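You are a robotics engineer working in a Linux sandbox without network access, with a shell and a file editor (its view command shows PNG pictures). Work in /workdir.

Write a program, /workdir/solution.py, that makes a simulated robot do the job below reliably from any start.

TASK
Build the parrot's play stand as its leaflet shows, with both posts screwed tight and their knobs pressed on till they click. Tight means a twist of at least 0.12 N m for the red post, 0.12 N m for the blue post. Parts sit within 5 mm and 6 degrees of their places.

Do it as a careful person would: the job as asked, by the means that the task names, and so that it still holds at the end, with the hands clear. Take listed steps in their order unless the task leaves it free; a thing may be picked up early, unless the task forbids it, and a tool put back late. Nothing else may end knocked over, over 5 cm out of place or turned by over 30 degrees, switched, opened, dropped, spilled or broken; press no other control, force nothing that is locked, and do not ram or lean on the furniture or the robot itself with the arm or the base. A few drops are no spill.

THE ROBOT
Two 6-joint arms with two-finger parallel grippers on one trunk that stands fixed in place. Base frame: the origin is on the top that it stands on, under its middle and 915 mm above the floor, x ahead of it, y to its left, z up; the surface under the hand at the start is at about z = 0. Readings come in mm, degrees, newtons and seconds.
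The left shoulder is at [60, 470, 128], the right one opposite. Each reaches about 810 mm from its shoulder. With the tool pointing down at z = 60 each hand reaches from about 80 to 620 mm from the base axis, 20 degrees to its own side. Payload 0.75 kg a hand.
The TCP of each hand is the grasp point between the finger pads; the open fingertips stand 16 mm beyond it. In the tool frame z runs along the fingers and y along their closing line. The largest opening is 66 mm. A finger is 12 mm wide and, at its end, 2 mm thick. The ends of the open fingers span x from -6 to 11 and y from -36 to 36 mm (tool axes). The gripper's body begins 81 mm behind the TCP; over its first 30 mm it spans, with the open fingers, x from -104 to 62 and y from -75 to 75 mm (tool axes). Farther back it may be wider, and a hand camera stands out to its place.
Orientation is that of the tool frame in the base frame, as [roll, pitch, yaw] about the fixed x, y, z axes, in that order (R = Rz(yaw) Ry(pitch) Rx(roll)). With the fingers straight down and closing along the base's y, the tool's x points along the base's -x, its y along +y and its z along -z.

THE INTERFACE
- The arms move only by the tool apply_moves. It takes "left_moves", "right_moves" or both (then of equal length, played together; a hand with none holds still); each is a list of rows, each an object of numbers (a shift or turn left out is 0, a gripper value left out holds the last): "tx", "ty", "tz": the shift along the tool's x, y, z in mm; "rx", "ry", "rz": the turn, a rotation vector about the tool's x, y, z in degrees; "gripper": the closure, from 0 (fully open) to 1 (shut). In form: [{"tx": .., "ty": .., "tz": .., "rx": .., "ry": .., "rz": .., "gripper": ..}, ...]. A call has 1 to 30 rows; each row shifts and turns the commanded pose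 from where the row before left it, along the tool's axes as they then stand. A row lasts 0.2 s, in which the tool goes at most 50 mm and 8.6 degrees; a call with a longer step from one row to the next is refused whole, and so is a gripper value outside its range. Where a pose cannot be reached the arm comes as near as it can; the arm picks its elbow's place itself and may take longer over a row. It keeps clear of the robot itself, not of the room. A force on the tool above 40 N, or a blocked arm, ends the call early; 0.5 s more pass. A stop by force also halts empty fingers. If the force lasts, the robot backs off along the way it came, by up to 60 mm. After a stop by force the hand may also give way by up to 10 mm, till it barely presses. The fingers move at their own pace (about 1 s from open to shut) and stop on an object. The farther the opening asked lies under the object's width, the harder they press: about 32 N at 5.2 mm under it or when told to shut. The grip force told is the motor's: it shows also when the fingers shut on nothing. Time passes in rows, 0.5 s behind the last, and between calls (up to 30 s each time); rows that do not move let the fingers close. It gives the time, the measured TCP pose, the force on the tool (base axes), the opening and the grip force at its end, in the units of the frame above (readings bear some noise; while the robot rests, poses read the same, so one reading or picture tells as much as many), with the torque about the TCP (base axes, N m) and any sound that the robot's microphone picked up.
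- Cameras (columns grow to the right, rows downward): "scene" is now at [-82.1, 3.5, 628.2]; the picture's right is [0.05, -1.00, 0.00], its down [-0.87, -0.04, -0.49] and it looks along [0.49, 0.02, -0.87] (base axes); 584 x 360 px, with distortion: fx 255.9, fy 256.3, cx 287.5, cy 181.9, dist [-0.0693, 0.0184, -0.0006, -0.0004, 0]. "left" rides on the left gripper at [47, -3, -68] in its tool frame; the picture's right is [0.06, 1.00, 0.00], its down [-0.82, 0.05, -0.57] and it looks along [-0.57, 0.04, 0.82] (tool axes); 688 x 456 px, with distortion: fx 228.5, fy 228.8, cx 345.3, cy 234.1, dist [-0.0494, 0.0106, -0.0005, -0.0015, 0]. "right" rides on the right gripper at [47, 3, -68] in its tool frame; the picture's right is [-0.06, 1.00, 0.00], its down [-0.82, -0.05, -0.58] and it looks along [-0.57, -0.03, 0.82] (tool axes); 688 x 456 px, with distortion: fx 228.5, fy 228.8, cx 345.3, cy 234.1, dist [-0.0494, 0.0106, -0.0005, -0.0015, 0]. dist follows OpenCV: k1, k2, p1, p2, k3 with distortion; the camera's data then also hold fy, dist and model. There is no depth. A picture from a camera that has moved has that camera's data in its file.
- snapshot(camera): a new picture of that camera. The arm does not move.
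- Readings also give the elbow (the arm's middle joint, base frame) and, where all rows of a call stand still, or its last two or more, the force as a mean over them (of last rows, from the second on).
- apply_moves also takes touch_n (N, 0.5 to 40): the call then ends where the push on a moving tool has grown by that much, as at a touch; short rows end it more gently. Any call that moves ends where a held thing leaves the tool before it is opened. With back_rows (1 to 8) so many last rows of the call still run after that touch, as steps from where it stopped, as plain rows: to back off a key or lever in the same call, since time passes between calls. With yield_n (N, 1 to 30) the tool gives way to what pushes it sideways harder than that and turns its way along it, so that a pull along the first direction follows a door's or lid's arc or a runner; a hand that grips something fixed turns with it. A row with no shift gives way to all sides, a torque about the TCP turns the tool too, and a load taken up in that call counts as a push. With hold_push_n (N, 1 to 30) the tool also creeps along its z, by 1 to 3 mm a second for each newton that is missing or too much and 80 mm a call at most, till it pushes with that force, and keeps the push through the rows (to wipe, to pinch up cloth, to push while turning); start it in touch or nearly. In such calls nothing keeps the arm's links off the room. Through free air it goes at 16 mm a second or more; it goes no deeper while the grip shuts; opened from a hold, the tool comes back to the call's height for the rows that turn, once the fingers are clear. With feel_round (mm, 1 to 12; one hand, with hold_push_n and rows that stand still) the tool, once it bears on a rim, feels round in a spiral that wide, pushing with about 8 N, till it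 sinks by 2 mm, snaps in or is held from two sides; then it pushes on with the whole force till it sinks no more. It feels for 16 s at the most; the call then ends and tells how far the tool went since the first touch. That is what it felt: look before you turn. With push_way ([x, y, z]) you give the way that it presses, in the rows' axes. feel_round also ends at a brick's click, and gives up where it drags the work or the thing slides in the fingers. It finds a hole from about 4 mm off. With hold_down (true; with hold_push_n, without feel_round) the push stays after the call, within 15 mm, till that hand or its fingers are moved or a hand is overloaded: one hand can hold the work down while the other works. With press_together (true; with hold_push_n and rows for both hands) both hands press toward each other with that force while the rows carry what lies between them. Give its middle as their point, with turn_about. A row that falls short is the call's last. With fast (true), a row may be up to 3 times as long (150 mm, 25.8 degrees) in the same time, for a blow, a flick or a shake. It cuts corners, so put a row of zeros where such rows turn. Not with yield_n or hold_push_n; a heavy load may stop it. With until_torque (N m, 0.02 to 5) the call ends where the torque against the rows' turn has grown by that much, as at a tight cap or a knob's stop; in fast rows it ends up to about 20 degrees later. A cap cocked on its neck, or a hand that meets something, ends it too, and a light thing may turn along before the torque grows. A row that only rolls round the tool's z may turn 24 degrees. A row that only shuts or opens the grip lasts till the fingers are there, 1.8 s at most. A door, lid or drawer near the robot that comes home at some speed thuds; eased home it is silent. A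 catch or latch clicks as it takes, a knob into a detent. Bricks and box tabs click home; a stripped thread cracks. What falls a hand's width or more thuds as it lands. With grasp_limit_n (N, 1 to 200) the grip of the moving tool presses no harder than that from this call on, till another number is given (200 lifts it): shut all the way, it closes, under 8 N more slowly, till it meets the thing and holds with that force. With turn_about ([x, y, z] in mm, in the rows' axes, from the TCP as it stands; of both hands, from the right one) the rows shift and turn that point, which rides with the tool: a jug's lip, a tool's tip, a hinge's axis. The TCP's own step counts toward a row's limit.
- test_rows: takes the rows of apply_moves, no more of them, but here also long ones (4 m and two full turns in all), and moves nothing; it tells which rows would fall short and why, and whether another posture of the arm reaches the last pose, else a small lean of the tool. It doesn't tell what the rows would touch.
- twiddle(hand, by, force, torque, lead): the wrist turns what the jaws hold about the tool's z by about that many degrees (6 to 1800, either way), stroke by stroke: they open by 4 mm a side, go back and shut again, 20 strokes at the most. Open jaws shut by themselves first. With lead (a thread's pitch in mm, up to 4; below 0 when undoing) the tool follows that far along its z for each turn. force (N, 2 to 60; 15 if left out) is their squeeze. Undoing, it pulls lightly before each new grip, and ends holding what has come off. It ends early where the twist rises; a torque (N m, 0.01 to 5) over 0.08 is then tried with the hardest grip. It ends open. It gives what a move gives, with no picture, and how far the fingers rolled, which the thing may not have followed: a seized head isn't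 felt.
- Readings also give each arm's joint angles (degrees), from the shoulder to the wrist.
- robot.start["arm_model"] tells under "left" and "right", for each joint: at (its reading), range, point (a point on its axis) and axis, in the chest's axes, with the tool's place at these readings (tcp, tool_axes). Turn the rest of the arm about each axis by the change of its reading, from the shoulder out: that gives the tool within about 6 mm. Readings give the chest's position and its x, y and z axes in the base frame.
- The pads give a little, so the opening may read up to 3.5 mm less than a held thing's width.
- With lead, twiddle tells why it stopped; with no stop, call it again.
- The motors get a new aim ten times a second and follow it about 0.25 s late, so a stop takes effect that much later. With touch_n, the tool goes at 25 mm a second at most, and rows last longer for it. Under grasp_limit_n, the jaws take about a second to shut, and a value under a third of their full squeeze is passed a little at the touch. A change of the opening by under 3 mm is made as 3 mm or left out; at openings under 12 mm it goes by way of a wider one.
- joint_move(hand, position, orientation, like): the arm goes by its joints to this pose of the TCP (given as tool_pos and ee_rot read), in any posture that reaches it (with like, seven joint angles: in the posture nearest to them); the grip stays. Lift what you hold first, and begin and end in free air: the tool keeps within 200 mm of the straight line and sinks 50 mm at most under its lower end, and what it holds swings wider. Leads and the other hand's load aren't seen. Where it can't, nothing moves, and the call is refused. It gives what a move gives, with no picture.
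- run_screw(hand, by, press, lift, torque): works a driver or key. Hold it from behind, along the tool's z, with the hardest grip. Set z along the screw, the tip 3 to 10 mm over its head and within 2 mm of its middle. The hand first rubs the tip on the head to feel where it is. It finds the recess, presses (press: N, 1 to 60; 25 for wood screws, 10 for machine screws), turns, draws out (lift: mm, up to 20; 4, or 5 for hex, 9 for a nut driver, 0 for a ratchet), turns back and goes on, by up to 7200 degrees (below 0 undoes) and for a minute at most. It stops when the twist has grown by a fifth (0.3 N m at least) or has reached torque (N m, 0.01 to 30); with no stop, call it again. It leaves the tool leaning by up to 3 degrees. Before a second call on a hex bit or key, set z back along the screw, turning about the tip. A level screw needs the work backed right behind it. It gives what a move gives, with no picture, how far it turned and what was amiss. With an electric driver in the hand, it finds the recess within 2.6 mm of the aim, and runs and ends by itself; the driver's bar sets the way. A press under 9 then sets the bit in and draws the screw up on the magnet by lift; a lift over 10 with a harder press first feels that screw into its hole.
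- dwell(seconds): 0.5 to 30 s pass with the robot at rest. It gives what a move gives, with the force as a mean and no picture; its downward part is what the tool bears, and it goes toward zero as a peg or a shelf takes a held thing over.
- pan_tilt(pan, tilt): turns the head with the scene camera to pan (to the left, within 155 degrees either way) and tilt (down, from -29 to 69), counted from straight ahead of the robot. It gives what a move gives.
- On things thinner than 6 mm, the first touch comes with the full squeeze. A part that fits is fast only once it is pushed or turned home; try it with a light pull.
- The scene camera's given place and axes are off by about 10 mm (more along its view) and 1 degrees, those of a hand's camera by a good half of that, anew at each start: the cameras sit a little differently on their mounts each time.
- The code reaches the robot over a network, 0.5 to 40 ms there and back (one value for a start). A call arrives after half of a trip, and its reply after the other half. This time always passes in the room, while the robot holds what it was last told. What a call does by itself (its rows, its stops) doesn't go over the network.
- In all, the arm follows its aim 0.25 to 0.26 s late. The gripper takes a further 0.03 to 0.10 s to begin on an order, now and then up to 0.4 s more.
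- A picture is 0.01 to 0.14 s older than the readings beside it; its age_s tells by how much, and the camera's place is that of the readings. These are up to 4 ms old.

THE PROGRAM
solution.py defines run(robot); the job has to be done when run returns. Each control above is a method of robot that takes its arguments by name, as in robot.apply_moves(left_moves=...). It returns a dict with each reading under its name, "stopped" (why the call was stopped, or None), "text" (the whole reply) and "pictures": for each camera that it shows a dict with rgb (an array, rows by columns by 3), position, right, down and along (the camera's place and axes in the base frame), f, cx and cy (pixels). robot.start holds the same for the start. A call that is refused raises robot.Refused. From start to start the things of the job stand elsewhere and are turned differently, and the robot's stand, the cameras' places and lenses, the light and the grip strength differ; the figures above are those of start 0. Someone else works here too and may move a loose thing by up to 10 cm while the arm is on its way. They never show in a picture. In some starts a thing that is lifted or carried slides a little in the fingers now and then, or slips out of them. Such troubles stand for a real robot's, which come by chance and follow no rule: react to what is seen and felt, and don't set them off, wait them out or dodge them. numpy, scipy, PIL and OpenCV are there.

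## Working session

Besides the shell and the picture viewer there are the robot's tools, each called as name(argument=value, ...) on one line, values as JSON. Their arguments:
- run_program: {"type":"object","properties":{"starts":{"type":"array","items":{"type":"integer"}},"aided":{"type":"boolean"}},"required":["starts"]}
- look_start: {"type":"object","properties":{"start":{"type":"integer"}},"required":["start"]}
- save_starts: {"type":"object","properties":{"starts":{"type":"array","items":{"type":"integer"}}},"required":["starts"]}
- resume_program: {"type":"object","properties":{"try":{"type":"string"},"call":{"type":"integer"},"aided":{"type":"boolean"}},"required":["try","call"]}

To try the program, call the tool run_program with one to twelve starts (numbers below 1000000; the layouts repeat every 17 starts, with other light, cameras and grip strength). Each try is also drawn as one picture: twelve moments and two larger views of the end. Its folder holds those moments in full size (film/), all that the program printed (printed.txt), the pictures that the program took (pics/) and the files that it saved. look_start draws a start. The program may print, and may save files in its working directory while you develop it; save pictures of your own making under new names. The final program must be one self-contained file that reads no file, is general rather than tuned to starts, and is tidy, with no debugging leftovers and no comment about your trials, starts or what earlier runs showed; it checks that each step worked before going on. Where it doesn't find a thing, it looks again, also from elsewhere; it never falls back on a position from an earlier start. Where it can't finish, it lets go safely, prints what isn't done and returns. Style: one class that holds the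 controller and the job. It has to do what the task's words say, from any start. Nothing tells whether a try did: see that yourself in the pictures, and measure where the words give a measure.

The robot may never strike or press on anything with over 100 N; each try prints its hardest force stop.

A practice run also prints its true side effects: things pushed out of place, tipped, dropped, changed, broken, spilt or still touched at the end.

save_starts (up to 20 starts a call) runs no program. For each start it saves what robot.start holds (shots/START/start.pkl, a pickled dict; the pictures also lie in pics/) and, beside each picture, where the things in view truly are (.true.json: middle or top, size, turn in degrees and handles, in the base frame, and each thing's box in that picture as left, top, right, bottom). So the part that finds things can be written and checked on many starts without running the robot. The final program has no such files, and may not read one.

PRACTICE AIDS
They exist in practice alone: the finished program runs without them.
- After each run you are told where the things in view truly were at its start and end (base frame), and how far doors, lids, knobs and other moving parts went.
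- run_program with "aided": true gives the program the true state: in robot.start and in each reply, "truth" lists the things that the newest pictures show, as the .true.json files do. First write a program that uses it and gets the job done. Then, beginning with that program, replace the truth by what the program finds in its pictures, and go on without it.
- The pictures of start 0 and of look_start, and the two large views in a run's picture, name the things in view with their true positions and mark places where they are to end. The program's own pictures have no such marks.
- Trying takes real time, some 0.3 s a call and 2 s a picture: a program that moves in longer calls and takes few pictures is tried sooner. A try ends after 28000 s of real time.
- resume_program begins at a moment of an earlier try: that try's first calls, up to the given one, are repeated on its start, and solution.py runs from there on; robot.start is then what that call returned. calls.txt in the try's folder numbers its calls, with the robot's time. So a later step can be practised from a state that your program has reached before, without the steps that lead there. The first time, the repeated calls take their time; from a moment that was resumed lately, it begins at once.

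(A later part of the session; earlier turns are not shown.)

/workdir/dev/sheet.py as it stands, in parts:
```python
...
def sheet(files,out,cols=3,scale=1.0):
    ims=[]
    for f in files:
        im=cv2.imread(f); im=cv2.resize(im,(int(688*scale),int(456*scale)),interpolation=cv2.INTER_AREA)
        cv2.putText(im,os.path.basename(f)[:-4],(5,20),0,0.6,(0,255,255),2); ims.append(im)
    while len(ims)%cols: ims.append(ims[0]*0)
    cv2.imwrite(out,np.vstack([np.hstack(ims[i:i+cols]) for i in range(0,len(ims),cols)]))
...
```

```bash
cd /workdir; cat src/a_geometry.py src/b_shapes.py src/d_vision.py src/e_arm.py
```

```text
"""Builds the parrot's play stand with two arms, steered by the hand cameras.

Lengths are in mm and angles in degrees.  A pose is a 4 x 4 matrix in the robot's base frame.
"""
from types import SimpleNamespace as Record

import cv2
import numpy as np
from scipy.spatial.transform import Rotation

X, Y, Z = np.eye(3)


# ---------------------------------------------------------------- poses

def unit(v):
    v = np.asarray(v, float)
    return v / np.maximum(np.linalg.norm(v, axis=-1, keepdims=True), 1e-9)


def turn(vector):
    """The rotation matrix of a rotation vector."""
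    return cv2.Rodrigues(np.radians(np.asarray(vector, float)))[0]


def turn_of(matrix):
    """The rotation vector of a rotation matrix."""
    return Rotation.from_matrix(matrix[:3, :3]).as_rotvec(degrees=True)


def pose(place=(0, 0, 0), axes=None):
    t = np.eye(4)
    t[:3, 3] = place
    if axes is not None:
        t[:3, :3] = axes
    return t


def flat(x, y, z, yaw=0.0):
    return pose((x, y, z), turn(yaw * Z))


def inverse(t):
    return pose(-t[:3, :3].T @ t[:3, 3], t[:3, :3].T)


def apply(t, points):
    return np.asarray(points, float) @ t[:3, :3].T + t[:3, 3]


def shifted(t, shift):
    return pose(t[:3, 3] + shift, t[:3, :3])


def nudged(t, step):
    """The pose shifted by step[:3] and turned about its own origin by step[3:], in the outer axes."""
    return pose(t[:3, 3] + step[:3], turn(step[3:6]) @ t[:3, :3])


def gap(a, b):
    """The step with which nudged() takes pose a to pose b."""
    return np.r_[b[:3, 3] - a[:3, 3], turn_of(b[:3, :3] @ a[:3, :3].T)]


def yaw_of(t):
    return np.degrees(np.arctan2(t[1, 0], t[0, 0]))


def wrap(angle, period=360.0):
    return (angle + period / 2) % period - period / 2


def angle_between(a, b):
    return np.degrees(np.arccos(np.clip(unit(a) @ unit(b), -1, 1)))


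def align(a, b):
    """The smallest rotation that takes direction a to direction b."""
    return turn(unit(np.cross(a, b)) * angle_between(a, b))


def cross(a, b):
    return a[..., [1, 2, 0]] * b[..., [2, 0, 1]] - a[..., [2, 0, 1]] * b[..., [1, 2, 0]]


# ---------------------------------------------------------------- shapes
# A shape lists what of a thing can be seen (edges, rods, balls) and the room it takes up (solids).
# An edge is a set of points with their tangents and the normals of the two faces that meet there.

HUES = ('wood', 'red', 'blue', 'green', 'yellow', 'orange', 'dark', 'tray', 'steel', 'finger')
STEP = 3.0


def edge(points, tangents, first, second, hue, painted=False):
    rows = np.zeros((len(points), 14))
    rows[:, 0:3], rows[:, 3:6], rows[:, 6:9], rows[:, 9:12] = points, tangents, first, second
    rows[:, 12], rows[:, 13] = HUES.index(hue), painted
    return rows


def spread(a, b, step=STEP):
    a, b = np.asarray(a, float), np.asarray(b, float)
    count = max(2, int(np.linalg.norm(b - a) / step + 0.37))
    return a + np.outer((np.arange(count) + 1) / (count + 1), b - a)


def line(a, b, first, second, hue, painted=False, step=STEP):
    return edge(spread(a, b, step), unit(np.subtract(b, a)), first, second, hue, painted)


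def circle(centre, axis, radius, hue, painted=False, side=1, step=STEP):
    """A rim whose flat face looks along axis; side is -1 where the thing lies outside the circle."""
    axis = np.asarray(axis, float)
    u = unit(np.cross(axis, Y if abs(axis[1]) < 0.9 else X))
    angles = np.linspace(0, 2 * np.pi, max(12, int(6.3 * radius / step + 0.37)), endpoint=False)
    out = np.outer(np.cos(angles), u) + np.outer(np.sin(angles), np.cross(axis, u))
    return edge(centre + radius * out, np.cross(axis, out), axis, side * out, hue, painted)


def outline(corners, normal, hue, painted=False, step=STEP):
    """The edges of a flat face whose corners run anticlockwise about its normal."""
    corners = np.asarray(corners, float)
    return np.vstack([line(a, b, normal, unit(np.cross(b - a, normal)), hue, painted, step)
                      for a, b in zip(corners, np.roll(corners, -1, 0))])


def prism(corners, rise, hue, step=STEP):
    """The edges of a face (corners anticlockwise about rise) that is drawn out by rise."""
    corners, up = np.asarray(corners, float), unit(rise)
    rows = [outline(corners + rise, up, hue, step=step), outline(corners[::-1], -up, hue, step=step)]
    for a, b, c in zip(np.roll(corners, 1, 0), corners, np.roll(corners, -1, 0)):
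        if np.cross(b - a, c - b) @ up > 0:
            rows.append(line(b, b + rise, unit(np.cross(b - a, up)), unit(np.cross(c - b, up)), hue, step=step))
    return np.vstack(rows)


def rectangle(x0, x1, y0, y1, z):
    return [(x0, y0, z), (x1, y0, z), (x1, y1, z), (x0, y1, z)]


def rod(a, b, radius, hue):
    points = spread(a, b)
    rows = np.zeros((len(points), 8))
    rows[:, 0:3], rows[:, 3:6], rows[:, 6], rows[:, 7] = points, unit(np.subtract(b, a)), radius, HUES.index(hue)
    return rows


def box(x0, x1, y0, y1, z0, z1, round_about=None):
    """A solid: a box, or the cylinder in it about the given axis (0, 1 or 2)."""
    low, high = np.array([x0, y0, z0], float), np.array([x1, y1, z1], float)
    return Record(middle=(low + high) / 2, half=(high - low) / 2, axis=round_about)


def drum(radius, z0, z1, x=0.0, y=0.0):
    return box(x - radius, x + radius, y - radius, y + radius, z0, z1, 2)


def shape(edges=(), rods=(), ball=None, solids=()):
    return Record(edges=np.vstack([np.zeros((0, 14)), *edges]), rods=np.vstack([np.zeros((0, 8)), *rods]),
                  ball=ball, solids=list(solids))


def contour(form, eye):
    """The points of a shape that can show as an edge from eye: points, tangents, outward ways, hues."""
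    e = form.edges
    sight = unit(eye - e[:, 0:3])
    first, second = (sight * e[:, 6:9]).sum(1), (sight * e[:, 9:12]).sum(1)
    painted = e[:, 13] > 0
    keep = np.where(painted, first > 0.15, first * second < 0)
    out = np.where(painted[:, None], e[:, 9:12], e[:, 6:9] + e[:, 9:12])
    parts = [(e[keep, 0:3], e[keep, 3:6], out[keep], e[keep, 12])]
    r = form.rods
    if len(r):
        across = eye - r[:, 0:3]
        across -= (across * r[:, 3:6]).sum(1, keepdims=True) * r[:, 3:6]
        cos = r[:, 6:7] / np.maximum(np.linalg.norm(across, axis=1, keepdims=True), 1e-6)
        keep = cos[:, 0] < 0.9
        r, cos, across = r[keep], cos[keep], unit(across[keep])
        for sign in (1, -1):
            out = cos * across + sign * np.sqrt(1 - cos ** 2) * cross(r[:, 3:6], across)
            parts.append((r[:, 0:3] + r[:, 6:7] * out, r[:, 3:6], out, r[:, 7]))
    if form.ball:
        middle, radius, hue = form.ball
        way = unit(eye - middle)
        cos = min(radius / np.linalg.norm(eye - middle), 0.9)
        rim = circle(middle + radius * cos * way, way, radius * np.sqrt(1 - cos ** 2), hue, step=2.0)
        rim = rim[rim[:, 2] > 1.0]
        parts.append((rim[:, 0:3], rim[:, 3:6], rim[:, 9:12], rim[:, 12]))
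    return [np.concatenate(column) for column in zip(*parts)]


def hides(solid, eye, points, margin):
    """Which of the points lie behind the solid, grown by margin, as seen from eye."""
    start, way, half = eye - solid.middle, points - eye, np.maximum(solid.half + margin, 0.1)
    way = np.where(np.abs(way) < 1e-9, 1e-9, way)
    a, b = (-half - start) / way, (half - start) / way
    enter, leave = np.minimum(a, b), np.maximum(a, b)
    if solid.axis is not None:
        i, j = [k for k in range(3) if k != solid.axis]
        square = way[:, i] ** 2 + way[:, j] ** 2
        middle = -(start[i] * way[:, i] + start[j] * way[:, j]) / square
        chord = middle ** 2 - (start[i] ** 2 + start[j] ** 2 - half[i] ** 2) / square
        root = np.sqrt(np.maximum(chord, 0))
        enter[:, i], leave[:, i] = middle - root, np.where(chord > 0, middle + root, -1)
    enter, leave = enter.max(1), leave.min(1)
    free = 1 - (2.0 + 2 * max(margin, 0)) / np.linalg.norm(way, axis=1)
    return (enter < leave) & (enter < free) & (leave > 0)


def distance_to(solid, points):
    """The distance of the points from the solid, below zero inside it."""
    d = np.abs(points - solid.middle)
    if solid.axis is None:
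        d = d - solid.half
    else:
        i, j = [k for k in range(3) if k != solid.axis]
        d = np.stack([np.hypot(d[..., i], d[..., j]) - solid.half[i], d[..., solid.axis] - solid.half[solid.axis]], -1)
    return np.linalg.norm(np.maximum(d, 0), axis=-1) + np.minimum(d.max(-1), 0)


# ---------------------------------------------------------------- pictures

# Hue angle (from, to) and saturation (from, to) of each paint in the plane of log(R/G) and log(G/B).
PAINTS = {'wood': (42, 88, 0.15, 0.66), 'red': (-16, 11, 0.45, 9), 'blue': (-142, -98, 0.3, 9),
          'green': (112, 158, 0.28, 9), 'yellow': (69, 100, 0.47, 9), 'orange': (20, 54, 0.5, 9)}


def ramp(value, middle, width):
    return np.clip((value - middle) / width + 0.5, 0, 1)


def develop(data):
    """A picture with its lens, its camera's pose as read, and its colours set against the white."""
    rgb = np.asarray(data['rgb'], np.float32)
    soft = cv2.GaussianBlur(rgb, (0, 0), 0.7)
    log = np.log(soft + 10)
    a, b = log[..., 0] - log[..., 1], log[..., 1] - log[..., 2]
    pale = (soft.min(2) > 100) & (soft.max(2) < 252)
    white = np.zeros(2)
    for reach in (0.2, 0.12, 0.08):
        near = pale & (np.hypot(a - white[0], b - white[1]) < reach)
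        if near.sum() > 1500:
            white = np.array([np.median(a[near]), np.median(b[near])])
    a, b = a - white[0], b - white[1]
    axes = np.array([data['right'], data['down'], data['along']], float).T
    return Record(rgb=soft, light=log.mean(2), hue=np.degrees(np.arctan2(b, a)), strength=np.hypot(a, b),
                  focal=np.array([data['f'], data.get('fy', data['f'])]), centre=np.array([data['cx'], data['cy']]),
                  lens=np.array(data.get('dist', np.zeros(5)), float), size=np.array(rgb.shape[1::-1]),
                  pose=pose(data['position'], Rotation.from_matrix(axes).as_matrix()),
                  free=np.ones(rgb.shape[:2], np.uint8), maps={})


def paint_map(picture, hue):
    """How much each pixel looks like that paint, from 0 to 1."""
    if hue not in picture.maps:
        a0, a1, s0, s1 = PAINTS[hue]
        picture.maps[hue] = (ramp(picture.hue, a0, 10) * ramp(picture.hue, a1, -10) * ramp(picture.strength, s0, 0.5 * s0)
                             * ramp(picture.strength, s1, -0.2) * ramp(picture.rgb.max(2), 45, 25)).astype(np.float32)
    return picture.maps[hue]


def project(picture, points):
    """The pixels of points in the camera's frame; what lies behind the camera comes out far off."""
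    k1, k2, p1, p2, k3 = picture.lens
    depth = np.maximum(points[..., 2], 1e-3)
    x, y = np.clip(points[..., 0] / depth, -3, 3), np.clip(points[..., 1] / depth, -3, 3)
    r2 = x * x + y * y
    radial = 1 + np.minimum(r2, 4) * (k1 + np.minimum(r2, 4) * (k2 + np.minimum(r2, 4) * k3))
    return np.stack([x * radial + 2 * p1 * x * y + p2 * (r2 + 2 * x * x),
                     y * radial + p1 * (r2 + 2 * y * y) + 2 * p2 * x * y], -1) * picture.focal + picture.centre


def sight_lines(picture, pixels):
    """The directions of pixels in the base frame."""
    pixels = np.asarray(pixels, float).reshape(-1, 2)
    way = np.c_[(pixels - picture.centre) / picture.focal, np.ones(len(pixels))]
    for _ in range(12):
        way[:, :2] += (pixels - project(picture, way)) / picture.focal
    return unit(way @ picture.pose[:3, :3].T)


def on_level(picture, pixels, height):
    way, eye = sight_lines(picture, pixels), picture.pose[:3, 3]
    return eye + way * ((height - eye[2]) / np.minimum(way[:, 2], -0.02))[:, None]


def sample(image, pixels):
    pixels = pixels.astype(np.float32)
    return cv2.remap(image, pixels[..., 0], pixels[..., 1], cv2.INTER_LINEAR, borderMode=cv2.BORDER_REPLICATE)


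def in_view(picture, pixels, border=4):
    inside = ((pixels > border) & (pixels < picture.size - 1 - border)).all(-1)
    index = np.clip(np.rint(pixels), 0, picture.size - 1).astype(int)
    return inside & (picture.free[index[..., 1], index[..., 0]] > 0)


def visible_contour(picture, name, scene):
    """The contour points of one thing that show.  scene maps names to (shape, pose in the camera's frame)."""
    form, place = scene[name]
    points, tangents, outs, hues = contour(form, inverse(place)[:3, 3])
    seen = apply(place, points)
    pixels = project(picture, seen)
    keep = (seen[:, 2] > 12) & in_view(picture, pixels)
    for other, (other_form, other_place) in scene.items():
        if keep.any():
            back = inverse(other_place)
            there = apply(back, seen[keep])
            hidden = np.zeros(len(there), bool)
            for solid in other_form.solids:
                hidden |= hides(solid, back[:3, 3], there, -0.7 if other == name else 0.6)
            keep[np.flatnonzero(keep)[hidden]] = False
    points, tangents, outs, hues, pixels = points[keep], tangents[keep], outs[keep], hues[keep], pixels[keep]
    along = project(picture, apply(place, points + 0.3 * tangents)) - pixels
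    normals = unit(along)[:, ::-1] * [1, -1]
    outward = ((project(picture, apply(place, points + 0.3 * outs)) - pixels) * normals).sum(1)
    weights = np.minimum(np.linalg.norm(along, axis=1) / 0.3 * STEP / 2.5, 1.0)
    return Record(points=points, pixels=pixels, normals=normals * np.sign(outward)[:, None], hues=hues.astype(int),
                  weights=weights)


def find_edges(picture, marks, reach):
    """Searches across each contour point for its edge; adds the edge's pixel and whether there was one."""
    count = len(marks.points)
    marks.edges, marks.found = marks.pixels.copy(), np.zeros(count, bool)
    if not count:
        return marks
    offsets = np.arange(-reach - 3, reach + 3.1, 0.5)
    grid = marks.pixels[:, None] + offsets[:, None] * marks.normals[:, None]
    along = marks.normals[:, None, ::-1] * [1, -1]
    colours = (sample(picture.rgb, grid) + sample(picture.rgb, grid + along) + sample(picture.rgb, grid - along)) / 3
    slope = np.zeros(grid.shape[:2])
    slope[:, 1:-1] = np.linalg.norm(colours[:, 2:] - colours[:, :-2], axis=2)
    fits = np.zeros(grid.shape[:2])
    for index in np.unique(marks.hues):
        rows, hue = marks.hues == index, HUES[index]
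        values = sample(paint_map(picture, hue) if hue in PAINTS else picture.light, grid[rows])
        inner, outer = np.roll(values, 4, 1), np.roll(values, -4, 1)
        if hue in PAINTS:
            fits[rows] = inner * (1 - 0.7 * outer) * np.minimum(slope[rows] / 14, 1) * ramp(slope[rows], 40, 200)
        elif hue == 'steel':
            fits[rows] = np.minimum(slope[rows] / 60, 1)
        else:
            fits[rows] = np.minimum((outer - inner) / {'dark': 1.2, 'tray': 0.6, 'finger': 1.0}[hue], 1)
            if hue == 'tray':
                fits[rows] *= ramp(np.roll(sample(picture.strength, grid[rows]), -4, 1), 0.16, -0.08)
    peak = (slope >= np.roll(slope, 1, 1)) & (slope > np.roll(slope, -1, 1)) & (np.abs(offsets) <= reach)
    fits *= peak & (fits > 0.1) & in_view(picture, grid, 2)
    best = np.argmax(fits * np.exp(-(offsets / reach) ** 2), 1)
    rows = np.arange(count)
    marks.found = fits[rows, best] > 0
    best = np.clip(best, 1, len(offsets) - 2)
    left, middle, right = slope[rows, best - 1], slope[rows, best], slope[rows, best + 1]
    fine = np.clip(0.5 * (left - right) / np.minimum(left - 2 * middle + right, -1e-6), -0.5, 0.5)
    marks.edges = marks.pixels + (offsets[best] + 0.5 * fine)[:, None] * marks.normals
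    return marks


def fit(pictures, stage, names, spread_of, reaches=(8, 5, 3, 2), start=None):
    """Fits the numbers x so that the named things lie on their edges in the pictures.

    stage(x) gives, for each picture, the scene that visible_contour() takes; spread_of is how far each number may
    be expected to lie from zero.  The result holds x, its covariance, and for each name the share of its contour that
    was matched and the number of points that showed.
    """
    spread_of = np.asarray(spread_of, float)
    prior = np.diag(spread_of ** -2.0) if spread_of.ndim == 1 else np.linalg.inv(spread_of)
    x = np.zeros(len(prior)) if start is None else np.array(start, float)
    for reach in reaches:
        scenes = stage(x)
        sets = [(i, name, find_edges(picture, visible_contour(picture, name, scenes[i]), reach))
                for i, picture in enumerate(pictures) for name in names if name in scenes[i]]
        found = np.concatenate([marks.found * marks.weights for _, _, marks in sets])

        def misses(values):
            now = stage(values)
            return np.concatenate([((project(pictures[i], apply(now[i][name][1], marks.points)) - marks.edges)
                                    * marks.normals).sum(1) for i, name, marks in sets])

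        miss = misses(x)
        slopes = np.stack([(misses(x + 0.01 * step) - miss) / 0.01 for step in np.eye(len(x))], 1)
        step = np.zeros(len(x))
        for width in np.geomspace(reach / 2, max(reach / 8, 0.4), 6):
            weights = found / (1 + ((miss + slopes @ step) / width) ** 2) ** 1.5 / max(width, 0.8) ** 2
            information = slopes.T @ (slopes * weights[:, None]) + prior
            step = -np.linalg.solve(information, slopes.T @ (weights * miss) + prior @ x)
        x = x + step
        miss = miss + slopes @ step
    matched, shown, at = {name: 0.0 for name in names}, {name: 0.0 for name in names}, 0
    for _, name, marks in sets:
        count = len(marks.points)
        matched[name] += (found[at:at + count] * (np.abs(miss[at:at + count]) < 1.0)).sum()
        shown[name] += marks.weights.sum()
        at += count
    return Record(x=x, covariance=np.linalg.inv(information), matched=matched, shown=shown, sets=sets,
                  share={name: matched[name] / max(shown[name], 1.0) for name in names})


# ---------------------------------------------------------------- the arms

SHOULDERS = {'left': np.array([60.0, 470.0, 128.0]), 'right': np.array([60.0, -470.0, 128.0])}
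MIRROR = {'left': np.array([-1, 1, 1, -1, 1, -1]), 'right': np.ones(6)}
UPPER_ARM, ELBOW_BEND, FOREARM, HAND = 305.94, 11.31, 300.0, 200.0
JOINT_LOW, JOINT_HIGH = np.array([-170, -100, 17, -170, -100, -172]), np.array([170, 68, 170, 170, 123, 172])


def joints_of(reading, hand):
    """The six joint angles, counted alike for both arms."""
    return np.delete(np.array(reading[hand + '_joint angles'], float), 2) * MIRROR[hand]


def links(hand, q):
    """The tool's pose, and a point and the axis of each joint."""
    base = turn(q[0] * Z)
    elbow = SHOULDERS[hand] + base @ turn((q[1] + ELBOW_BEND) * Y) @ Z * UPPER_ARM
    fore = base @ turn((q[1] + q[2]) * Y)
    wrist = elbow + fore[:, 2] * FOREARM
    rolled = fore @ turn(q[3] * Z)
    axes = rolled @ turn(q[4] * Y) @ turn(q[5] * Z)
    points = np.array([SHOULDERS[hand], SHOULDERS[hand], elbow, wrist, wrist, wrist])
    return (pose(wrist + axes[:, 2] * HAND, axes), points,
            np.array([Z, base[:, 1], base[:, 1], fore[:, 2], rolled[:, 1], axes[:, 2]]))


def joints_for(hand, tool, near=None):
    """The joint angles for a pose of the tool, with the wrist nearest to near; None if it is too far off."""
    wrist = tool[:3, 3] - HAND * tool[:3, 2] - SHOULDERS[hand]
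    out, span = np.hypot(wrist[0], wrist[1]), np.linalg.norm(wrist)
    if not 60 < span < UPPER_ARM + FOREARM:
        return None
    upper = np.arctan2(out, wrist[2]) - np.arccos((span ** 2 + UPPER_ARM ** 2 - FOREARM ** 2) / (2 * span * UPPER_ARM))
    fore = np.arctan2(out - UPPER_ARM * np.sin(upper), wrist[2] - UPPER_ARM * np.cos(upper))
    q1, q2, fore = np.degrees(np.arctan2(wrist[1], wrist[0])), np.degrees(upper) - ELBOW_BEND, np.degrees(fore)
    rest = (turn(q1 * Z) @ turn(fore * Y)).T @ tool[:3, :3]
    q4, q5, q6 = np.degrees([np.arctan2(rest[1, 2], rest[0, 2]), np.arccos(np.clip(rest[2, 2], -1, 1)),
                             np.arctan2(rest[2, 1], -rest[2, 0])])
    if abs(wrap(q4 - (0 if near is None else near[3]))) > 90 and near is not None:
        q4, q5, q6 = wrap(q4 + 180), -q5, wrap(q6 + 180)
    return np.array([q1, q2, fore - q2, q4, q5, q6])
```

```bash
cd /workdir; cat dev/core.py dev/lib.py dev/dims.py
```

```text
import glob,os
for f in sorted(glob.glob('/workdir/src/[a-y]_*.py')): exec(compile(open(f).read(),f,'exec'))
np.set_printoptions(precision=2,suppress=True,linewidth=170)
def draw(pic,sets,scale=2,crop=None,raw=None):
    im=cv2.resize(np.clip(pic.rgb,0,255).astype(np.uint8)[:,:,::-1],None,fx=scale,fy=scale,interpolation=cv2.INTER_CUBIC)
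    for s in sets:
        m=s[2]
        for p,e,f in zip(m.pixels,m.edges,m.found):
            ok=f and np.linalg.norm(p-e)<1
            cv2.circle(im,tuple(np.rint(((p+.5)*scale-.5)*16).astype(int)),20,(0,255,0) if ok else (255,0,255),-1,cv2.LINE_AA,4)
    if crop: im=im[int(crop[1]*scale):int(crop[3]*scale),int(crop[0]*scale):int(crop[2]*scale)]
    return im
def tile(ims,cols,out='/workdir/dev/c.png'):
    h=max(i.shape[0] for i in ims);w=max(i.shape[1] for i in ims)
    ims=[cv2.copyMakeBorder(i,0,h-i.shape[0],0,w-i.shape[1],0) for i in ims]
    while len(ims)%cols: ims.append(ims[0]*0)
    cv2.imwrite(out,np.vstack([np.hstack(ims[i:i+cols]) for i in range(0,len(ims),cols)]))
import numpy as np, time, os, sys, pickle
from scipy.spatial.transform import Rotation as Rot
np.set_printoptions(precision=2, suppress=True, linewidth=160)
def R_of(rpy): return Rot.from_euler('xyz', rpy, degrees=True).as_matrix()
def rz(a): return Rot.from_euler('z', a, degrees=True).as_matrix()
def ry(a): return Rot.from_euler('y', a, degrees=True).as_matrix()
def rx(a): return Rot.from_euler('x', a, degrees=True).as_matrix()
def down(yaw=0, pitch=0, roll=0):
    return rz(yaw) @ ry(-pitch) @ rx(roll) @ np.diag([-1., 1, -1])
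class Dev:
    def __init__(s, robot):
        s.robot = robot; s.r = robot.start; s.log=[]
        s.cmd = {h: (np.array(robot.start[h+'_tool_pos']), R_of(robot.start[h+'_ee_rot'])) for h in ('left','right')}
        s.rec('start', robot.start)
    def rec(s, what, r, **kw):
        s.r = r
        s.log.append(dict(what=what, r=r, cmd=dict(s.cmd), **kw))
    def save(s):
        pickle.dump(s.log, open('log.pkl','wb'))
    def rows(s,h,p,R,step=35,ang=8):
        p0, R0 = s.cmd[h]; p = np.array(p, float)
        rv = Rot.from_matrix(R0.T @ R).as_rotvec(degrees=True)
        n = int(max(1, np.ceil(np.linalg.norm(p-p0)/step), np.ceil(np.linalg.norm(rv)/ang)))
        rows = []; Rc = R0
        for i in range(n):
            t = Rc.T @ (p-p0)/n
            rows.append(dict(tx=t[0], ty=t[1], tz=t[2], rx=rv[0]/n, ry=rv[1]/n, rz=rv[2]/n))
            Rc = Rc @ Rot.from_rotvec(rv/n, degrees=True).as_matrix()
        return rows
    def go(s, h, p, R, grip=None, still=0, step=35, **kw):
        rows = s.rows(h,p,R,step)+[{} for _ in range(still)]
        if grip is not None: rows[0]['gripper']=grip
        r = s.robot.apply_moves(**{h+'_moves': rows}, **kw)
        s.cmd[h] = (np.array(p,float), R)
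        s.rec('go', r, hand=h)
        s.show(h,r)
        return r
    def show(s,h,r):
        p,R=s.cmd[h]
        e=Rot.from_matrix(R_of(r[h+'_ee_rot'])@R.T).as_rotvec(degrees=True)
        print(len(s.log)-1,h,'cmd',p,'err',np.array(r[h+'_tool_pos'])-p,e,'F',r[h+'_contact_force'],'q',r[h+'_joint angles'],'open',r[h+'_opening'],r['stopped'])
        for l in r['text'].split('\n'):
            if not l.startswith(('left_','right_','clock','chest','head')) and 'joints allow' not in l: print('    ',l)
    def snap(s,c):
        r = s.robot.snapshot(camera=c)
        last=s.r
        s.log.append(dict(what='snap', r=r, cam=c, last={k:v for k,v in last.items() if k!='pictures'}, cmd=dict(s.cmd)))
        return r['pictures'][c]
import sys;sys.path.insert(0,'dev')
from core import *
import pickle,json,copy
D=dict(H=26,dx=108,dy=72,dr=28.7,sx=45,sw=4.3,sy0=-100.5,sy1=40,BX=140,BY=110,cx=100,cy=-55,cr=30,ci=26,cz=35,
 pb=174,pr=11,pin=5,rr=24,rc=2,ri=12,kr=15.6,kz=11.5,px=108,pb2=12,ph=5.5,prr=9,t0=50,dt=28,nw=5.2,nd=12,nc=17.5,sl=70,gl=39.3,gr=7.5,gp=4.4,cur=28,cub=21,
 Lx0=-131,Lx1=138,Ly0=-92,Ly1=168,Rx0=-215,Rx1=50,Ry0=-44,Ry1=206,th=12.5)
def shapes(d):
    g=Record(**d);S={}
    S['base']=shape([prism(rectangle(-g.BX,g.BX,-g.BY,g.BY,0),g.H*Z,'wood',5.1),circle((-g.dx,g.dy,g.H),Z,g.dr,'red',True),circle((g.dx,g.dy,g.H),Z,g.dr,'blue',True),
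        *[outline(rectangle(s*g.sx-g.sw,s*g.sx+g.sw,g.sy0,g.sy1,g.H),Z,'dark',True) for s in(1,-1)],
        *[circle((s*g.cx,g.cy,g.cz),Z,g.cr,'steel') for s in(1,-1)],*[circle((s*g.cx,g.cy,g.cz),Z,g.ci,'steel',side=-1) for s in(1,-1)]],solids=[box(-140,140,-110,110,0,g.H)])
    for c in('red','blue'):
        S[c+' post']=shape([circle((0,0,g.pb),Z,g.pr,c),circle((0,0,205),Z,g.pin,'wood')],[rod((0,0,25),(0,0,g.pb),g.pr,c),rod((0,0,g.pb),(0,0,204),g.pin,'wood')],solids=[drum(g.pr,12,g.pb),drum(g.pin,g.pb,205)])
        S[c+' knob']=shape(ball=(np.array([0,0,g.kz]),g.kr,c),solids=[drum(11,0,21)])
    for c in('green','yellow'):
        e=[]
        for z,up in((16,1),(0,-1)):
            k=circle((0,0,z-up*g.rc),up*Z,g.rr,c,step=2);k[:,6:9]=unit(k[:,6:9]+k[:,9:12]);e.append(k)
            k=circle((0,0,z),up*Z,g.rr-g.rc,c,step=2);k[:,9:12]=unit(k[:,6:9]+k[:,9:12]);e.append(k)
        e.append(circle((0,0,16-g.rc),Z,g.ri,c,side=-1,step=2))
        S[c+' chew ring']=shape(e,[rod((0,0,2),(0,0,14),g.rr,c)],solids=[])
    S['perch']=shape([*[prism(rectangle(s*g.px-g.pb2,s*g.px+g.pb2,-12,12,0),18*Z,'wood') for s in(1,-1)],*[circle((s*g.px,0,18),Z,g.ph,'dark',True,step=2) for s in(1,-1)]],[rod((-96,0,9),(96,0,9),g.prr,'wood')],solids=[box(-120,-96,-12,12,0,18),box(96,120,-12,12,0,18),box(-96,96,-9,9,0,18,0)])
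    P=[(-g.sl,0),(g.sl,0)];so=[]
    for k in(3,2,1,0):
        t=g.t0+k*g.dt;m=(k-1.5)*35+g.nc-17.5;P+=[((k-1)*35 if k<3 else g.sl,t),(m+g.nw,t),(m+g.nw,t-g.nd),(m-g.nw,t-g.nd),(m-g.nw,t),((k-2)*35 if k else -g.sl,t)]
        so+=[box(-4,4,(k-2)*35,70,0,t-g.nd),box(-4,4,(k-2)*35,m-g.nw,0,t),box(-4,4,m+g.nw,(k-1)*35,0,t)]
    e=prism([(-4,y,z) for y,z in P],8*X,'orange');e=e[(e[:,2]>11)|(np.abs(e[:,1])>45)]
    S['ladder side']=shape([e],solids=so)
    S['ladder rung']=shape([*[circle((s*g.gl,0,0),s*X,g.gr,'wood',step=2) for s in(1,-1)],*[circle((s*55,0,0),s*X,g.gp,'wood',step=2) for s in(1,-1)]],[rod((-g.gl,0,0),(g.gl,0,0),g.gr,'wood'),*[rod((s*g.gl,0,0),(s*55,0,0),g.gp,'wood') for s in(1,-1)]],solids=[box(-g.gl,g.gl,-g.gr,g.gr,-g.gr,g.gr,0),box(-55,55,-g.gp,g.gp,-g.gp,g.gp,0)])
    S['treat cup']=shape([circle((0,0,35),Z,g.cur,'steel',True),circle((0,0,1),Z,g.cub,'steel',True)])
    for n,(x0,x1,y0,y1) in(('L',(g.Lx0,g.Lx1,g.Ly0,g.Ly1)),('R',(g.Rx0,g.Rx1,g.Ry0,g.Ry1))):
        e=prism(rectangle(x0,x1,y0,y1,0),g.th*Z,'tray',6.1);k=np.minimum(np.minimum(e[:,0]-x0,x1-e[:,0]),99)+np.minimum(e[:,1]-y0,y1-e[:,1])
        S[n]=shape([e[k>20]])
    return S
def mask(p,mount,o):
    T=inverse(mount)
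    for s in(1,-1):
        P=np.array([(-38,9.8,-80),(-2.4,0,16),(8,0,17),(8,2.5,15),(17,23,-33),(20,60,-37),(20,120,-50)],float);P[:,1]=s*(P[:,1]+o/2)
        px=project(p,apply(T,P));px=np.vstack([px,[345+s*900,700],[px[0,0],700]])
        m=np.zeros_like(p.free);cv2.fillPoly(m,[np.rint(px).astype(np.int32)],1);p.free[cv2.dilate(m,np.ones((7,7)))>0]=0
def finger_shape(o):
    E=[]
    for s in(1,-1):
        f=lambda P:(np.array(P)+[0,o/2,0])*[1,s,1]
        for a,b,out in(((7,0,16),(-2.4,0,15.9),(0,-s,.3)),((-2.4,0,15.9),(-28.86,7.25,-55),(-.3,-s,0)),((7.84,2.43,14),(15.29,19.91,-25),(1,s,0))):
            E.append(line(f(a),f(b),(.3,0,-1),out,'finger',True,step=2))
    return shape(E)
def tool(r,h): return pose(r[h+'_tool_pos'],Rotation.from_euler('xyz',r[h+'_ee_rot'],degrees=True).as_matrix())
def mount_of(pics,m0):
    F=finger_shape(66)
    r=fit(pics,lambda x:[{'f':(F,inverse(nudged(m0,x)))}]*len(pics),['f'],[8,8,8,.4,.4,.4],(40,30,20,12,8,4,2,2))
    return nudged(m0,r.x),r
if __name__=='__main__':
    L=pickle.load(open('runs/004_start1/log.pkl','rb'))
    things={}
    for i,t in enumerate(L[59]['r']['truth']):
        n=t['name'];x,y,z=t['centre'];n='base' if 'base' in n else n
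        things[n+(str(i) if 'ladder' in n or 'cup' in n else '')]=[n,flat(x,y,12.5 if 'rung' in n else t['foot_top_z'][0],t['yaw']+(90 if 'rung' in n else 0))]
    things['L']=['L',flat(262,197,0,-1)];things['R']=['R',flat(419,-479,0,8)]
    S=shapes(D);V=[]
    mounts={}
    for h in('left','right'):
        sn=[e for e in L if e['what']=='snap' and e['cam']==h]
        m0=inverse(tool(L[0]['r'],h))@develop(L[0]['r']['pictures'][h]).pose
        mounts[h],r=mount_of([develop(e['r']['pictures'][h]) for e in sn[:4]],m0);print(h,r.x,r.share)
        for i,e in enumerate(L):
            if e['what']=='snap' and e['cam']==h and i<68:
                p=develop(e['r']['pictures'][h]);mask(p,mounts[h],66);T=nudged(p.pose@inverse(m0)@mounts[h],np.array([-4,0,0,3.3,.7,-3.8] if h=='right' else [4,7,2,1,2.7,-2]))
                st=lambda x:[{k:(S[n],inverse(nudged(T,x))@P) for k,(n,P) in things.items()}]
                r=fit([p],st,[k for k in things if k not in'LR' and 'cup' not in k],[8,8,8,3,3,3],(20,14,8,5,3,2))
                V.append([p,nudged(T,r.x),i,h,e['last']])
    T0={k:v[1][:3,3].copy() for k,v in things.items()};keys=list(D);free=[k for k in things if k!='base']
    for reach in(14,8,5,3,2,2,2):
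        S=shapes(D);Sd=[shapes({**D,k:D[k]+.002}) for k in keys];nd=len(keys);nt=4*len(free);N=nd+nt+6*len(V)
        A=np.diag(np.r_[np.full(nd,.05),np.full(nt,.3),np.full(6*len(V),.01)]);b=np.zeros(N);sets=[]
        for vi,(p,T,*_) in enumerate(V):
            sc={k:(S[n],inverse(T)@P) for k,(n,P) in things.items()};ss=[]
            for k,(n,P) in things.items():
                m=find_edges(p,visible_contour(p,k,sc),reach);ss.append((0,k,m))
                if m.found.sum()<3: continue
                f=lambda T_,P_,pts:((project(p,apply(inverse(T_)@P_,pts))-m.edges)*m.normals).sum(1)
                r0=f(T,P,m.points);J=np.zeros((len(r0),N))
                for j in range(6): J[:,nd+nt+6*vi+j]=(f(nudged(T,.01*np.eye(6)[j]),P,m.points)-r0)/.01
                if k in free and k not in 'LR':
                    for jj,j in enumerate((0,1,2,5)):
                        if j!=2 or 'rung' in k or 'post' in k and 0: J[:,nd+4*free.index(k)+jj]=(f(T,nudged(P,.01*np.eye(6)[j]),m.points)-r0)/.01
                elif k in free: J[:,nd+4*free.index(k)+3]=(f(T,nudged(P,.01*np.eye(6)[5]),m.points)-r0)/.01
                eye=(inverse(P)@T)[:3,3];c0=contour(S[n],eye)[0];idx=np.linalg.norm(c0[None]-m.points[:,None],axis=2).argmin(1)
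                for j in range(nd):
                    c1=contour(Sd[j][n],eye)[0]
                    if len(c1)==len(c0) and np.abs(c1-c0).max()<.1 and np.abs(c1-c0).max()>0: J[:,j]=(f(T,P,c1[idx])-r0)/.002
                w=m.found*m.weights/(1+(r0/max(reach/3,.5))**2)**1.5
                A+=J.T@(J*w[:,None]);b+=J.T@(w*r0)
            sets.append(ss)
        for j,k in enumerate(free):
            for u in(0,1): A[nd+4*j+u,nd+4*j+u]+=300;b[nd+4*j+u]+=300*(things[k][1][u,3]-T0[k][u])
        x=-np.linalg.solve(A,b)
        for j,k in enumerate(keys): D[k]+=x[j]
        for j,k in enumerate(free): u=x[nd+4*j:nd+4*j+4];things[k][1]=nudged(things[k][1],np.r_[u[:3],0,0,u[3]])
        for vi in range(len(V)): V[vi][1]=nudged(V[vi][1],x[nd+nt+6*vi:][:6])
    print({k:round(float(v),2) for k,v in D.items()})
    print([(k,(P[:3,3]-T0[k]).round(1).tolist()) for k,(n,P) in things.items()])
    pickle.dump(([v[1:] for v in V],mounts),open('dev/poses004.pkl','wb'))
    tile([draw(V[i][0],sets[i],1.25,(0,0,688,300)) for i in(3,13,18,28)],2)
```

View /workdir/start0/pics/000_scene.png

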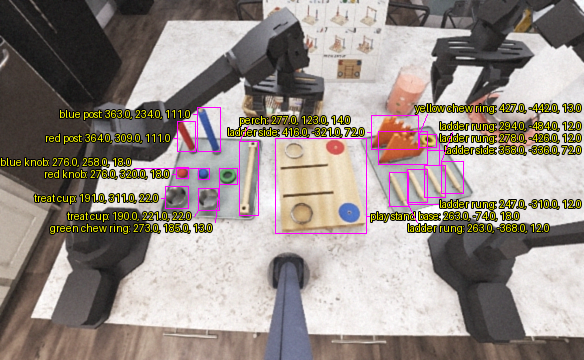

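View /workdir/dev/leaf.png

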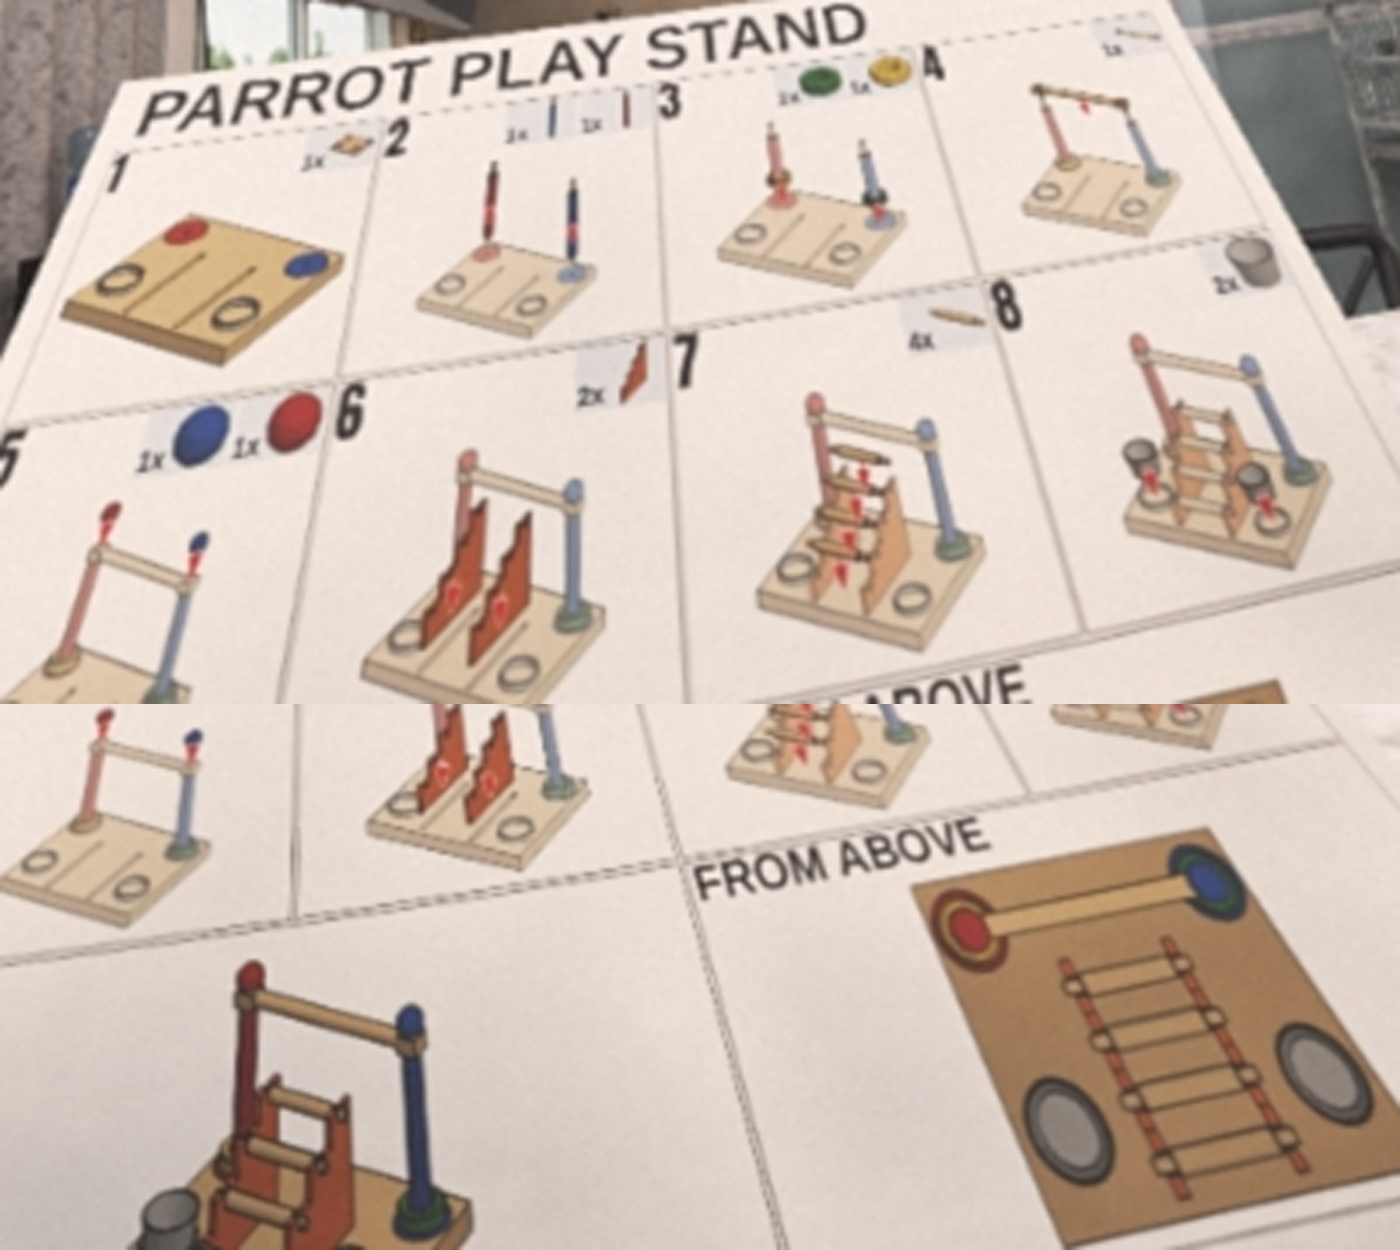

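```bash
cd /workdir; cat dev/kin.py dev/sheet.py dev/crop.py dev/cam.py; ls runs/004_start1 runs/004_start1/film runs/004_start1/pics | head -80; cat shots/1/pics/000_scene.true.json | head -c 5000
```

```text
import sys;sys.path.insert(0,'dev')
from core import *
import pickle
from scipy.optimize import least_squares
V,mounts=pickle.load(open('dev/poses004.pkl','rb'))
def tool(r,h): return pose(r[h+'_tool_pos'],Rotation.from_euler('xyz',r[h+'_ee_rot'],degrees=True).as_matrix())
for T,i,h,r in V[2:5]+V[10:13]: print(h,gap(links(h,joints_of(r,h))[0],tool(r,h)))
def torques(h,q):
    T,P,A=links(h,q)
    C=np.array([(P[1]+P[2])/2,(P[2]+P[3])/2,apply(T,[-10,0,-120])]);m=np.array([.8,.75,.9])
    first=[0,0,1,2,2,2]
    return np.array([sum(np.cross(C[k]-P[j],-Z*m[k]*9.81e-3)@A[j] for k in range(first[j],3)) for j in range(6)])
D=[(inverse(np.eye(4))@T@inverse(mounts[h]),joints_of(r,h),tool(r,h),i) for T,i,h,r in V if h=='right']
h='right'
for name,n in(('offsets+mount',12),('+sag',18)):
    def res(x):
        R=[]
        for Tt,q,Tr,i in D:
            dq=x[:6]+(x[12:18]*torques(h,q) if n>12 else 0)
            Tp=links(h,q+dq)[0]@inverse(links(h,q)[0])@Tr@nudged(np.eye(4),x[6:12])
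            R.append(gap(Tp,Tt)/[1,1,1,.3,.3,.3])
        return np.r_[np.concatenate(R),x[:6]/3,x[6:9]/2,x[9:12]/.5,x[12:]/2]
    s=least_squares(res,np.zeros(n),loss='soft_l1');E=s.fun[:6*len(D)].reshape(-1,6)*[1,1,1,.3,.3,.3];print(name,s.x,'\n rms',E.std(0))
for (Tt,q,Tr,i),e in zip(D,E):
    T,P,A=links(h,q);J=np.r_[np.radians(np.cross(A,T[:3,3]-P)).T,A.T];print(i,e,np.linalg.solve(J,e),torques(h,q).round(1))
import sys,cv2,numpy as np,glob,os
def sheet(files,out,cols=3,scale=1.0):
    ims=[]
    for f in files:
        im=cv2.imread(f); im=cv2.resize(im,(int(688*scale),int(456*scale)),interpolation=cv2.INTER_AREA)
        cv2.putText(im,os.path.basename(f)[:-4],(5,20),0,0.6,(0,255,255),2); ims.append(im)
    while len(ims)%cols: ims.append(ims[0]*0)
    cv2.imwrite(out,np.vstack([np.hstack(ims[i:i+cols]) for i in range(0,len(ims),cols)]))
if __name__=='__main__':
    fs=sorted(glob.glob(sys.argv[1])); a,b=int(sys.argv[2]),int(sys.argv[3])
    sheet(fs[a:b],sys.argv[4] if len(sys.argv)>4 else 'dev/sheet.png',int(sys.argv[5]) if len(sys.argv)>5 else 3,float(sys.argv[6]) if len(sys.argv)>6 else 1)
import sys,cv2,numpy as np
# usage: crop.py out scale file:x0,y0,x1,y1 ...
out=sys.argv[1]; sc=float(sys.argv[2]); ims=[]
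for a in sys.argv[3:]:
    f,b=a.split(':'); x0,y0,x1,y1=map(int,b.split(','))
    im=cv2.resize(cv2.imread(f)[y0:y1,x0:x1],None,fx=sc,fy=sc,interpolation=cv2.INTER_CUBIC)
    for x in range((x0+19)//20*20,x1,20):
        X=int((x-x0+.5)*sc); cv2.line(im,(X,0),(X,6),(0,255,255),1)
        if x%40==0: cv2.putText(im,str(x),(X-12,18),0,0.4,(0,255,255),1)
    for y in range((y0+19)//20*20,y1,20):
        Y=int((y-y0+.5)*sc); cv2.line(im,(0,Y),(6,Y),(0,255,255),1); cv2.putText(im,str(y),(8,Y+4),0,0.4,(0,255,255),1)
    ims.append(im)
rows=[];cur=[];w=0
for im in ims:
    if w+im.shape[1]>1700 and cur: rows.append(cur);cur=[];w=0
    cur.append(im);w+=im.shape[1]
rows.append(cur)
W=max(sum(i.shape[1] for i in r) for r in rows)
R=[]
for r in rows:
    h=max(i.shape[0] for i in r); o=np.zeros((h,W,3),np.uint8);x=0
    for i in r: o[:i.shape[0],x:x+i.shape[1]]=i;x+=i.shape[1]
    R.append(o)
cv2.imwrite(out,np.vstack(R))
import numpy as np, cv2, json
def rays(c,px):
    K=np.array([[c['f'],0,c['cx']],[0,c.get('fy',c['f']),c['cy']],[0,0,1.]])
    n=cv2.undistortPointsIter(np.array(px,float).reshape(-1,1,2),K,np.array(c['dist'],float),None,None,(3,50,1e-9)).reshape(-1,2)
    R=np.array([c['right'],c['down'],c['along']]).T
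    d=np.c_[n,np.ones(len(n))]@R.T
    return d/np.linalg.norm(d,axis=1)[:,None]
def onz(c,px,z):
    d=rays(c,px);p=np.array(c['position'])
    return p+d*((z-p[2])/d[:,2])[:,None]
def proj(c,P):
    R=np.array([c['right'],c['down'],c['along']])
    q=(np.array(P,float).reshape(-1,3)-c['position'])@R.T
    K=np.array([[c['f'],0,c['cx']],[0,c.get('fy',c['f']),c['cy']],[0,0,1.]])
    return cv2.projectPoints(q,np.zeros(3),np.zeros(3),K,np.array(c['dist'],float))[0].reshape(-1,2)
runs/004_start1:
calls.txt
film
film.png
log.pkl
pics
printed.txt
solution.py

runs/004_start1/film:
00_0s.png
01_8s.png
02_14s.png
03_26s.png
04_39s.png
05_46s.png
06_60s.png
07_65s.png
08_78s.png
09_89s.png
10_94s.png
11_100s.png

runs/004_start1/pics:
000_left.json
000_left.png
000_right.json
000_right.png
000_scene.json
000_scene.png
003_scene.json
003_scene.png
005_right.json
005_right.png
007_right.json
007_right.png
010_right.json
010_right.png
012_right.json
012_right.png
014_right.json
014_right.png
017_right.json
017_right.png
019_right.json
019_right.png
021_right.json
021_right.png
024_right.json
024_right.png
026_right.json
026_right.png
028_right.json
028_right.png
031_right.json
031_right.png
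033_right.json
033_right.png
036_right.json
036_right.png
038_right.json
038_right.png
040_right.json
040_right.png
043_right.json
043_right.png
045_right.json
045_right.png
048_right.json
048_right.png
050_right.json
050_right.png
052_right.json
052_right.png
054_right.json
054_right.png
057_right.json
057_right.png
059_right.json
059_right.png
{"time_s": 0.0, "things": [{"name": "play stand base", "centre": [267.0, -90.0, 18.0], "size": [280.0, 220.0, 35.0], "yaw": -90.0, "tilt": 0, "foot_top_z": [0.0, 35.0], "box": [244, 203, 369, 297]}, {"name": "ladder side", "centre": [362.0, -366.0, 72.0], "size": [8.0, 140.0, 134.0], "yaw": 8.0, "tilt": 0, "foot_top_z": [5.0, 139.0], "box": [367, 177, 416, 212]}, {"name": "ladder side", "centre": [421.0, -357.0, 72.0], "size": [8.0, 140.0, 134.0], "yaw": 8.0, "tilt": 0, "foot_top_z": [5.0, 139.0], "box": [358, 161, 405, 196]}, {"name": "ladder rung", "centre": [255.0, -327.0, 12.0], "size": [15.0, 15.0, 110.0], "yaw": -82.0, "tilt": 90, "foot_top_z": [4.0, 21.0], "box": [379, 221, 403, 258]}, {"name": "ladder rung", "centre": [264.0, -387.0, 12.0], "size": [15.0, 15.0, 110.0], "yaw": -82.0, "tilt": 90, "foot_top_z": [4.0, 21.0], "box": [398, 216, 423, 252]}, {"name": "ladder rung", "centre": [273.0, -446.0, 12.0], "size": [15.0, 15.0, 110.0], "yaw": -82.0, "tilt": 90, "foot_top_z": [4.0, 21.0], "box": [416, 211, 442, 247]}, {"name": "ladder rung", "centre": [281.0, -505.0, 12.0], "size": [15.0, 15.0, 110.0], "yaw": -82.0, "tilt": 90, "foot_top_z": [4.0, 21.0], "box": [434, 206, 461, 240]}, {"name": "treat cup", "centre": [181.0, 324.0, 22.0], "size": [56.0, 56.0, 35.0], "yaw": -91.0, "tilt": 0, "foot_top_z": [5.0, 40.0], "box": [108, 281, 139, 310]}, {"name": "treat cup", "centre": [179.0, 234.0, 22.0], "size": [56.0, 56.0, 35.0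], "yaw": -91.0, "tilt": 0, "foot_top_z": [5.0, 40.0], "box": [149, 279, 178, 306]}, {"name": "yellow chew ring", "centre": [419.0, -479.0, 13.0], "size": [48.0, 48.0, 16.0], "yaw": -82.0, "tilt": 0, "foot_top_z": [5.0, 21.0], "box": [409, 178, 426, 193]}, {"name": "green chew ring", "centre": [262.0, 197.0, 13.0], "size": [48.0, 48.0, 16.0], "yaw": -91.0, "tilt": 0, "foot_top_z": [5.0, 21.0], "box": [176, 250, 197, 270]}, {"name": "perch", "centre": [265.0, 135.0, 14.0], "size": [240.0, 24.0, 18.0], "yaw": -1.0, "tilt": 0, "foot_top_z": [5.0, 23.0], "box": [201, 213, 220, 307]}, {"name": "red post", "centre": [354.0, 320.0, 111.0], "size": [22.0, 22.0, 205.0], "yaw": -91.0, "tilt": 0, "foot_top_z": [8.0, 213.0], "box": [118, 200, 146, 234]}, {"name": "red knob", "centre": [267.0, 332.0, 18.0], "size": [31.0, 31.0, 26.0], "yaw": -91.0, "tilt": 0, "foot_top_z": [5.0, 31.0], "box": [123, 256, 138, 270]}, {"name": "blue post", "centre": [353.0, 245.0, 111.0], "size": [22.0, 22.0, 205.0], "yaw": -91.0, "tilt": 0, "foot_top_z": [8.0, 213.0], "box": [143, 183, 175, 231]}, {"name": "blue knob", "centre": [265.0, 270.0, 18.0], "size": [31.0, 31.0, 26.0], "yaw": -91.0, "tilt": 0, "foot_top_z": [5.0, 31.0], "box": [149, 254, 163, 268]}]}
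```

```bash
cd /workdir; ls runs/004_start1/pics/*.png | xargs -n1 basename | tr '\n' ' '; python3 - <<'E'
import sys;sys.path.insert(0,'dev')
from sheet import sheet
import glob
f=sorted(glob.glob('runs/004_start1/pics/*_left.png'))[1:]
g=sorted(glob.glob('runs/004_start1/pics/*_right.png'))[1:]
sheet([f[0],f[2],f[4],g[4],g[12],g[18]],'dev/c.png',2,1.0)
E
```

```text
000_left.png 000_right.png 000_scene.png 003_scene.png 005_right.png 007_right.png 010_right.png 012_right.png 014_right.png 017_right.png 019_right.png 021_right.png 024_right.png 026_right.png 028_right.png 031_right.png 033_right.png 036_right.png 038_right.png 040_right.png 043_right.png 045_right.png 048_right.png 050_right.png 052_right.png 054_right.png 057_right.png 059_right.png 061_right.png 064_right.png 066_right.png 068_left.png 071_left.png 073_left.png 075_left.png 077_left.png 080_left.png 082_left.png 084_left.png 086_left.png 089_left.png 091_left.png 093_left.png 096_left.png 098_left.png 100_left.png 103_left.png 105_left.png 108_left.png 110_left.png 112_left.png 115_left.png 
```

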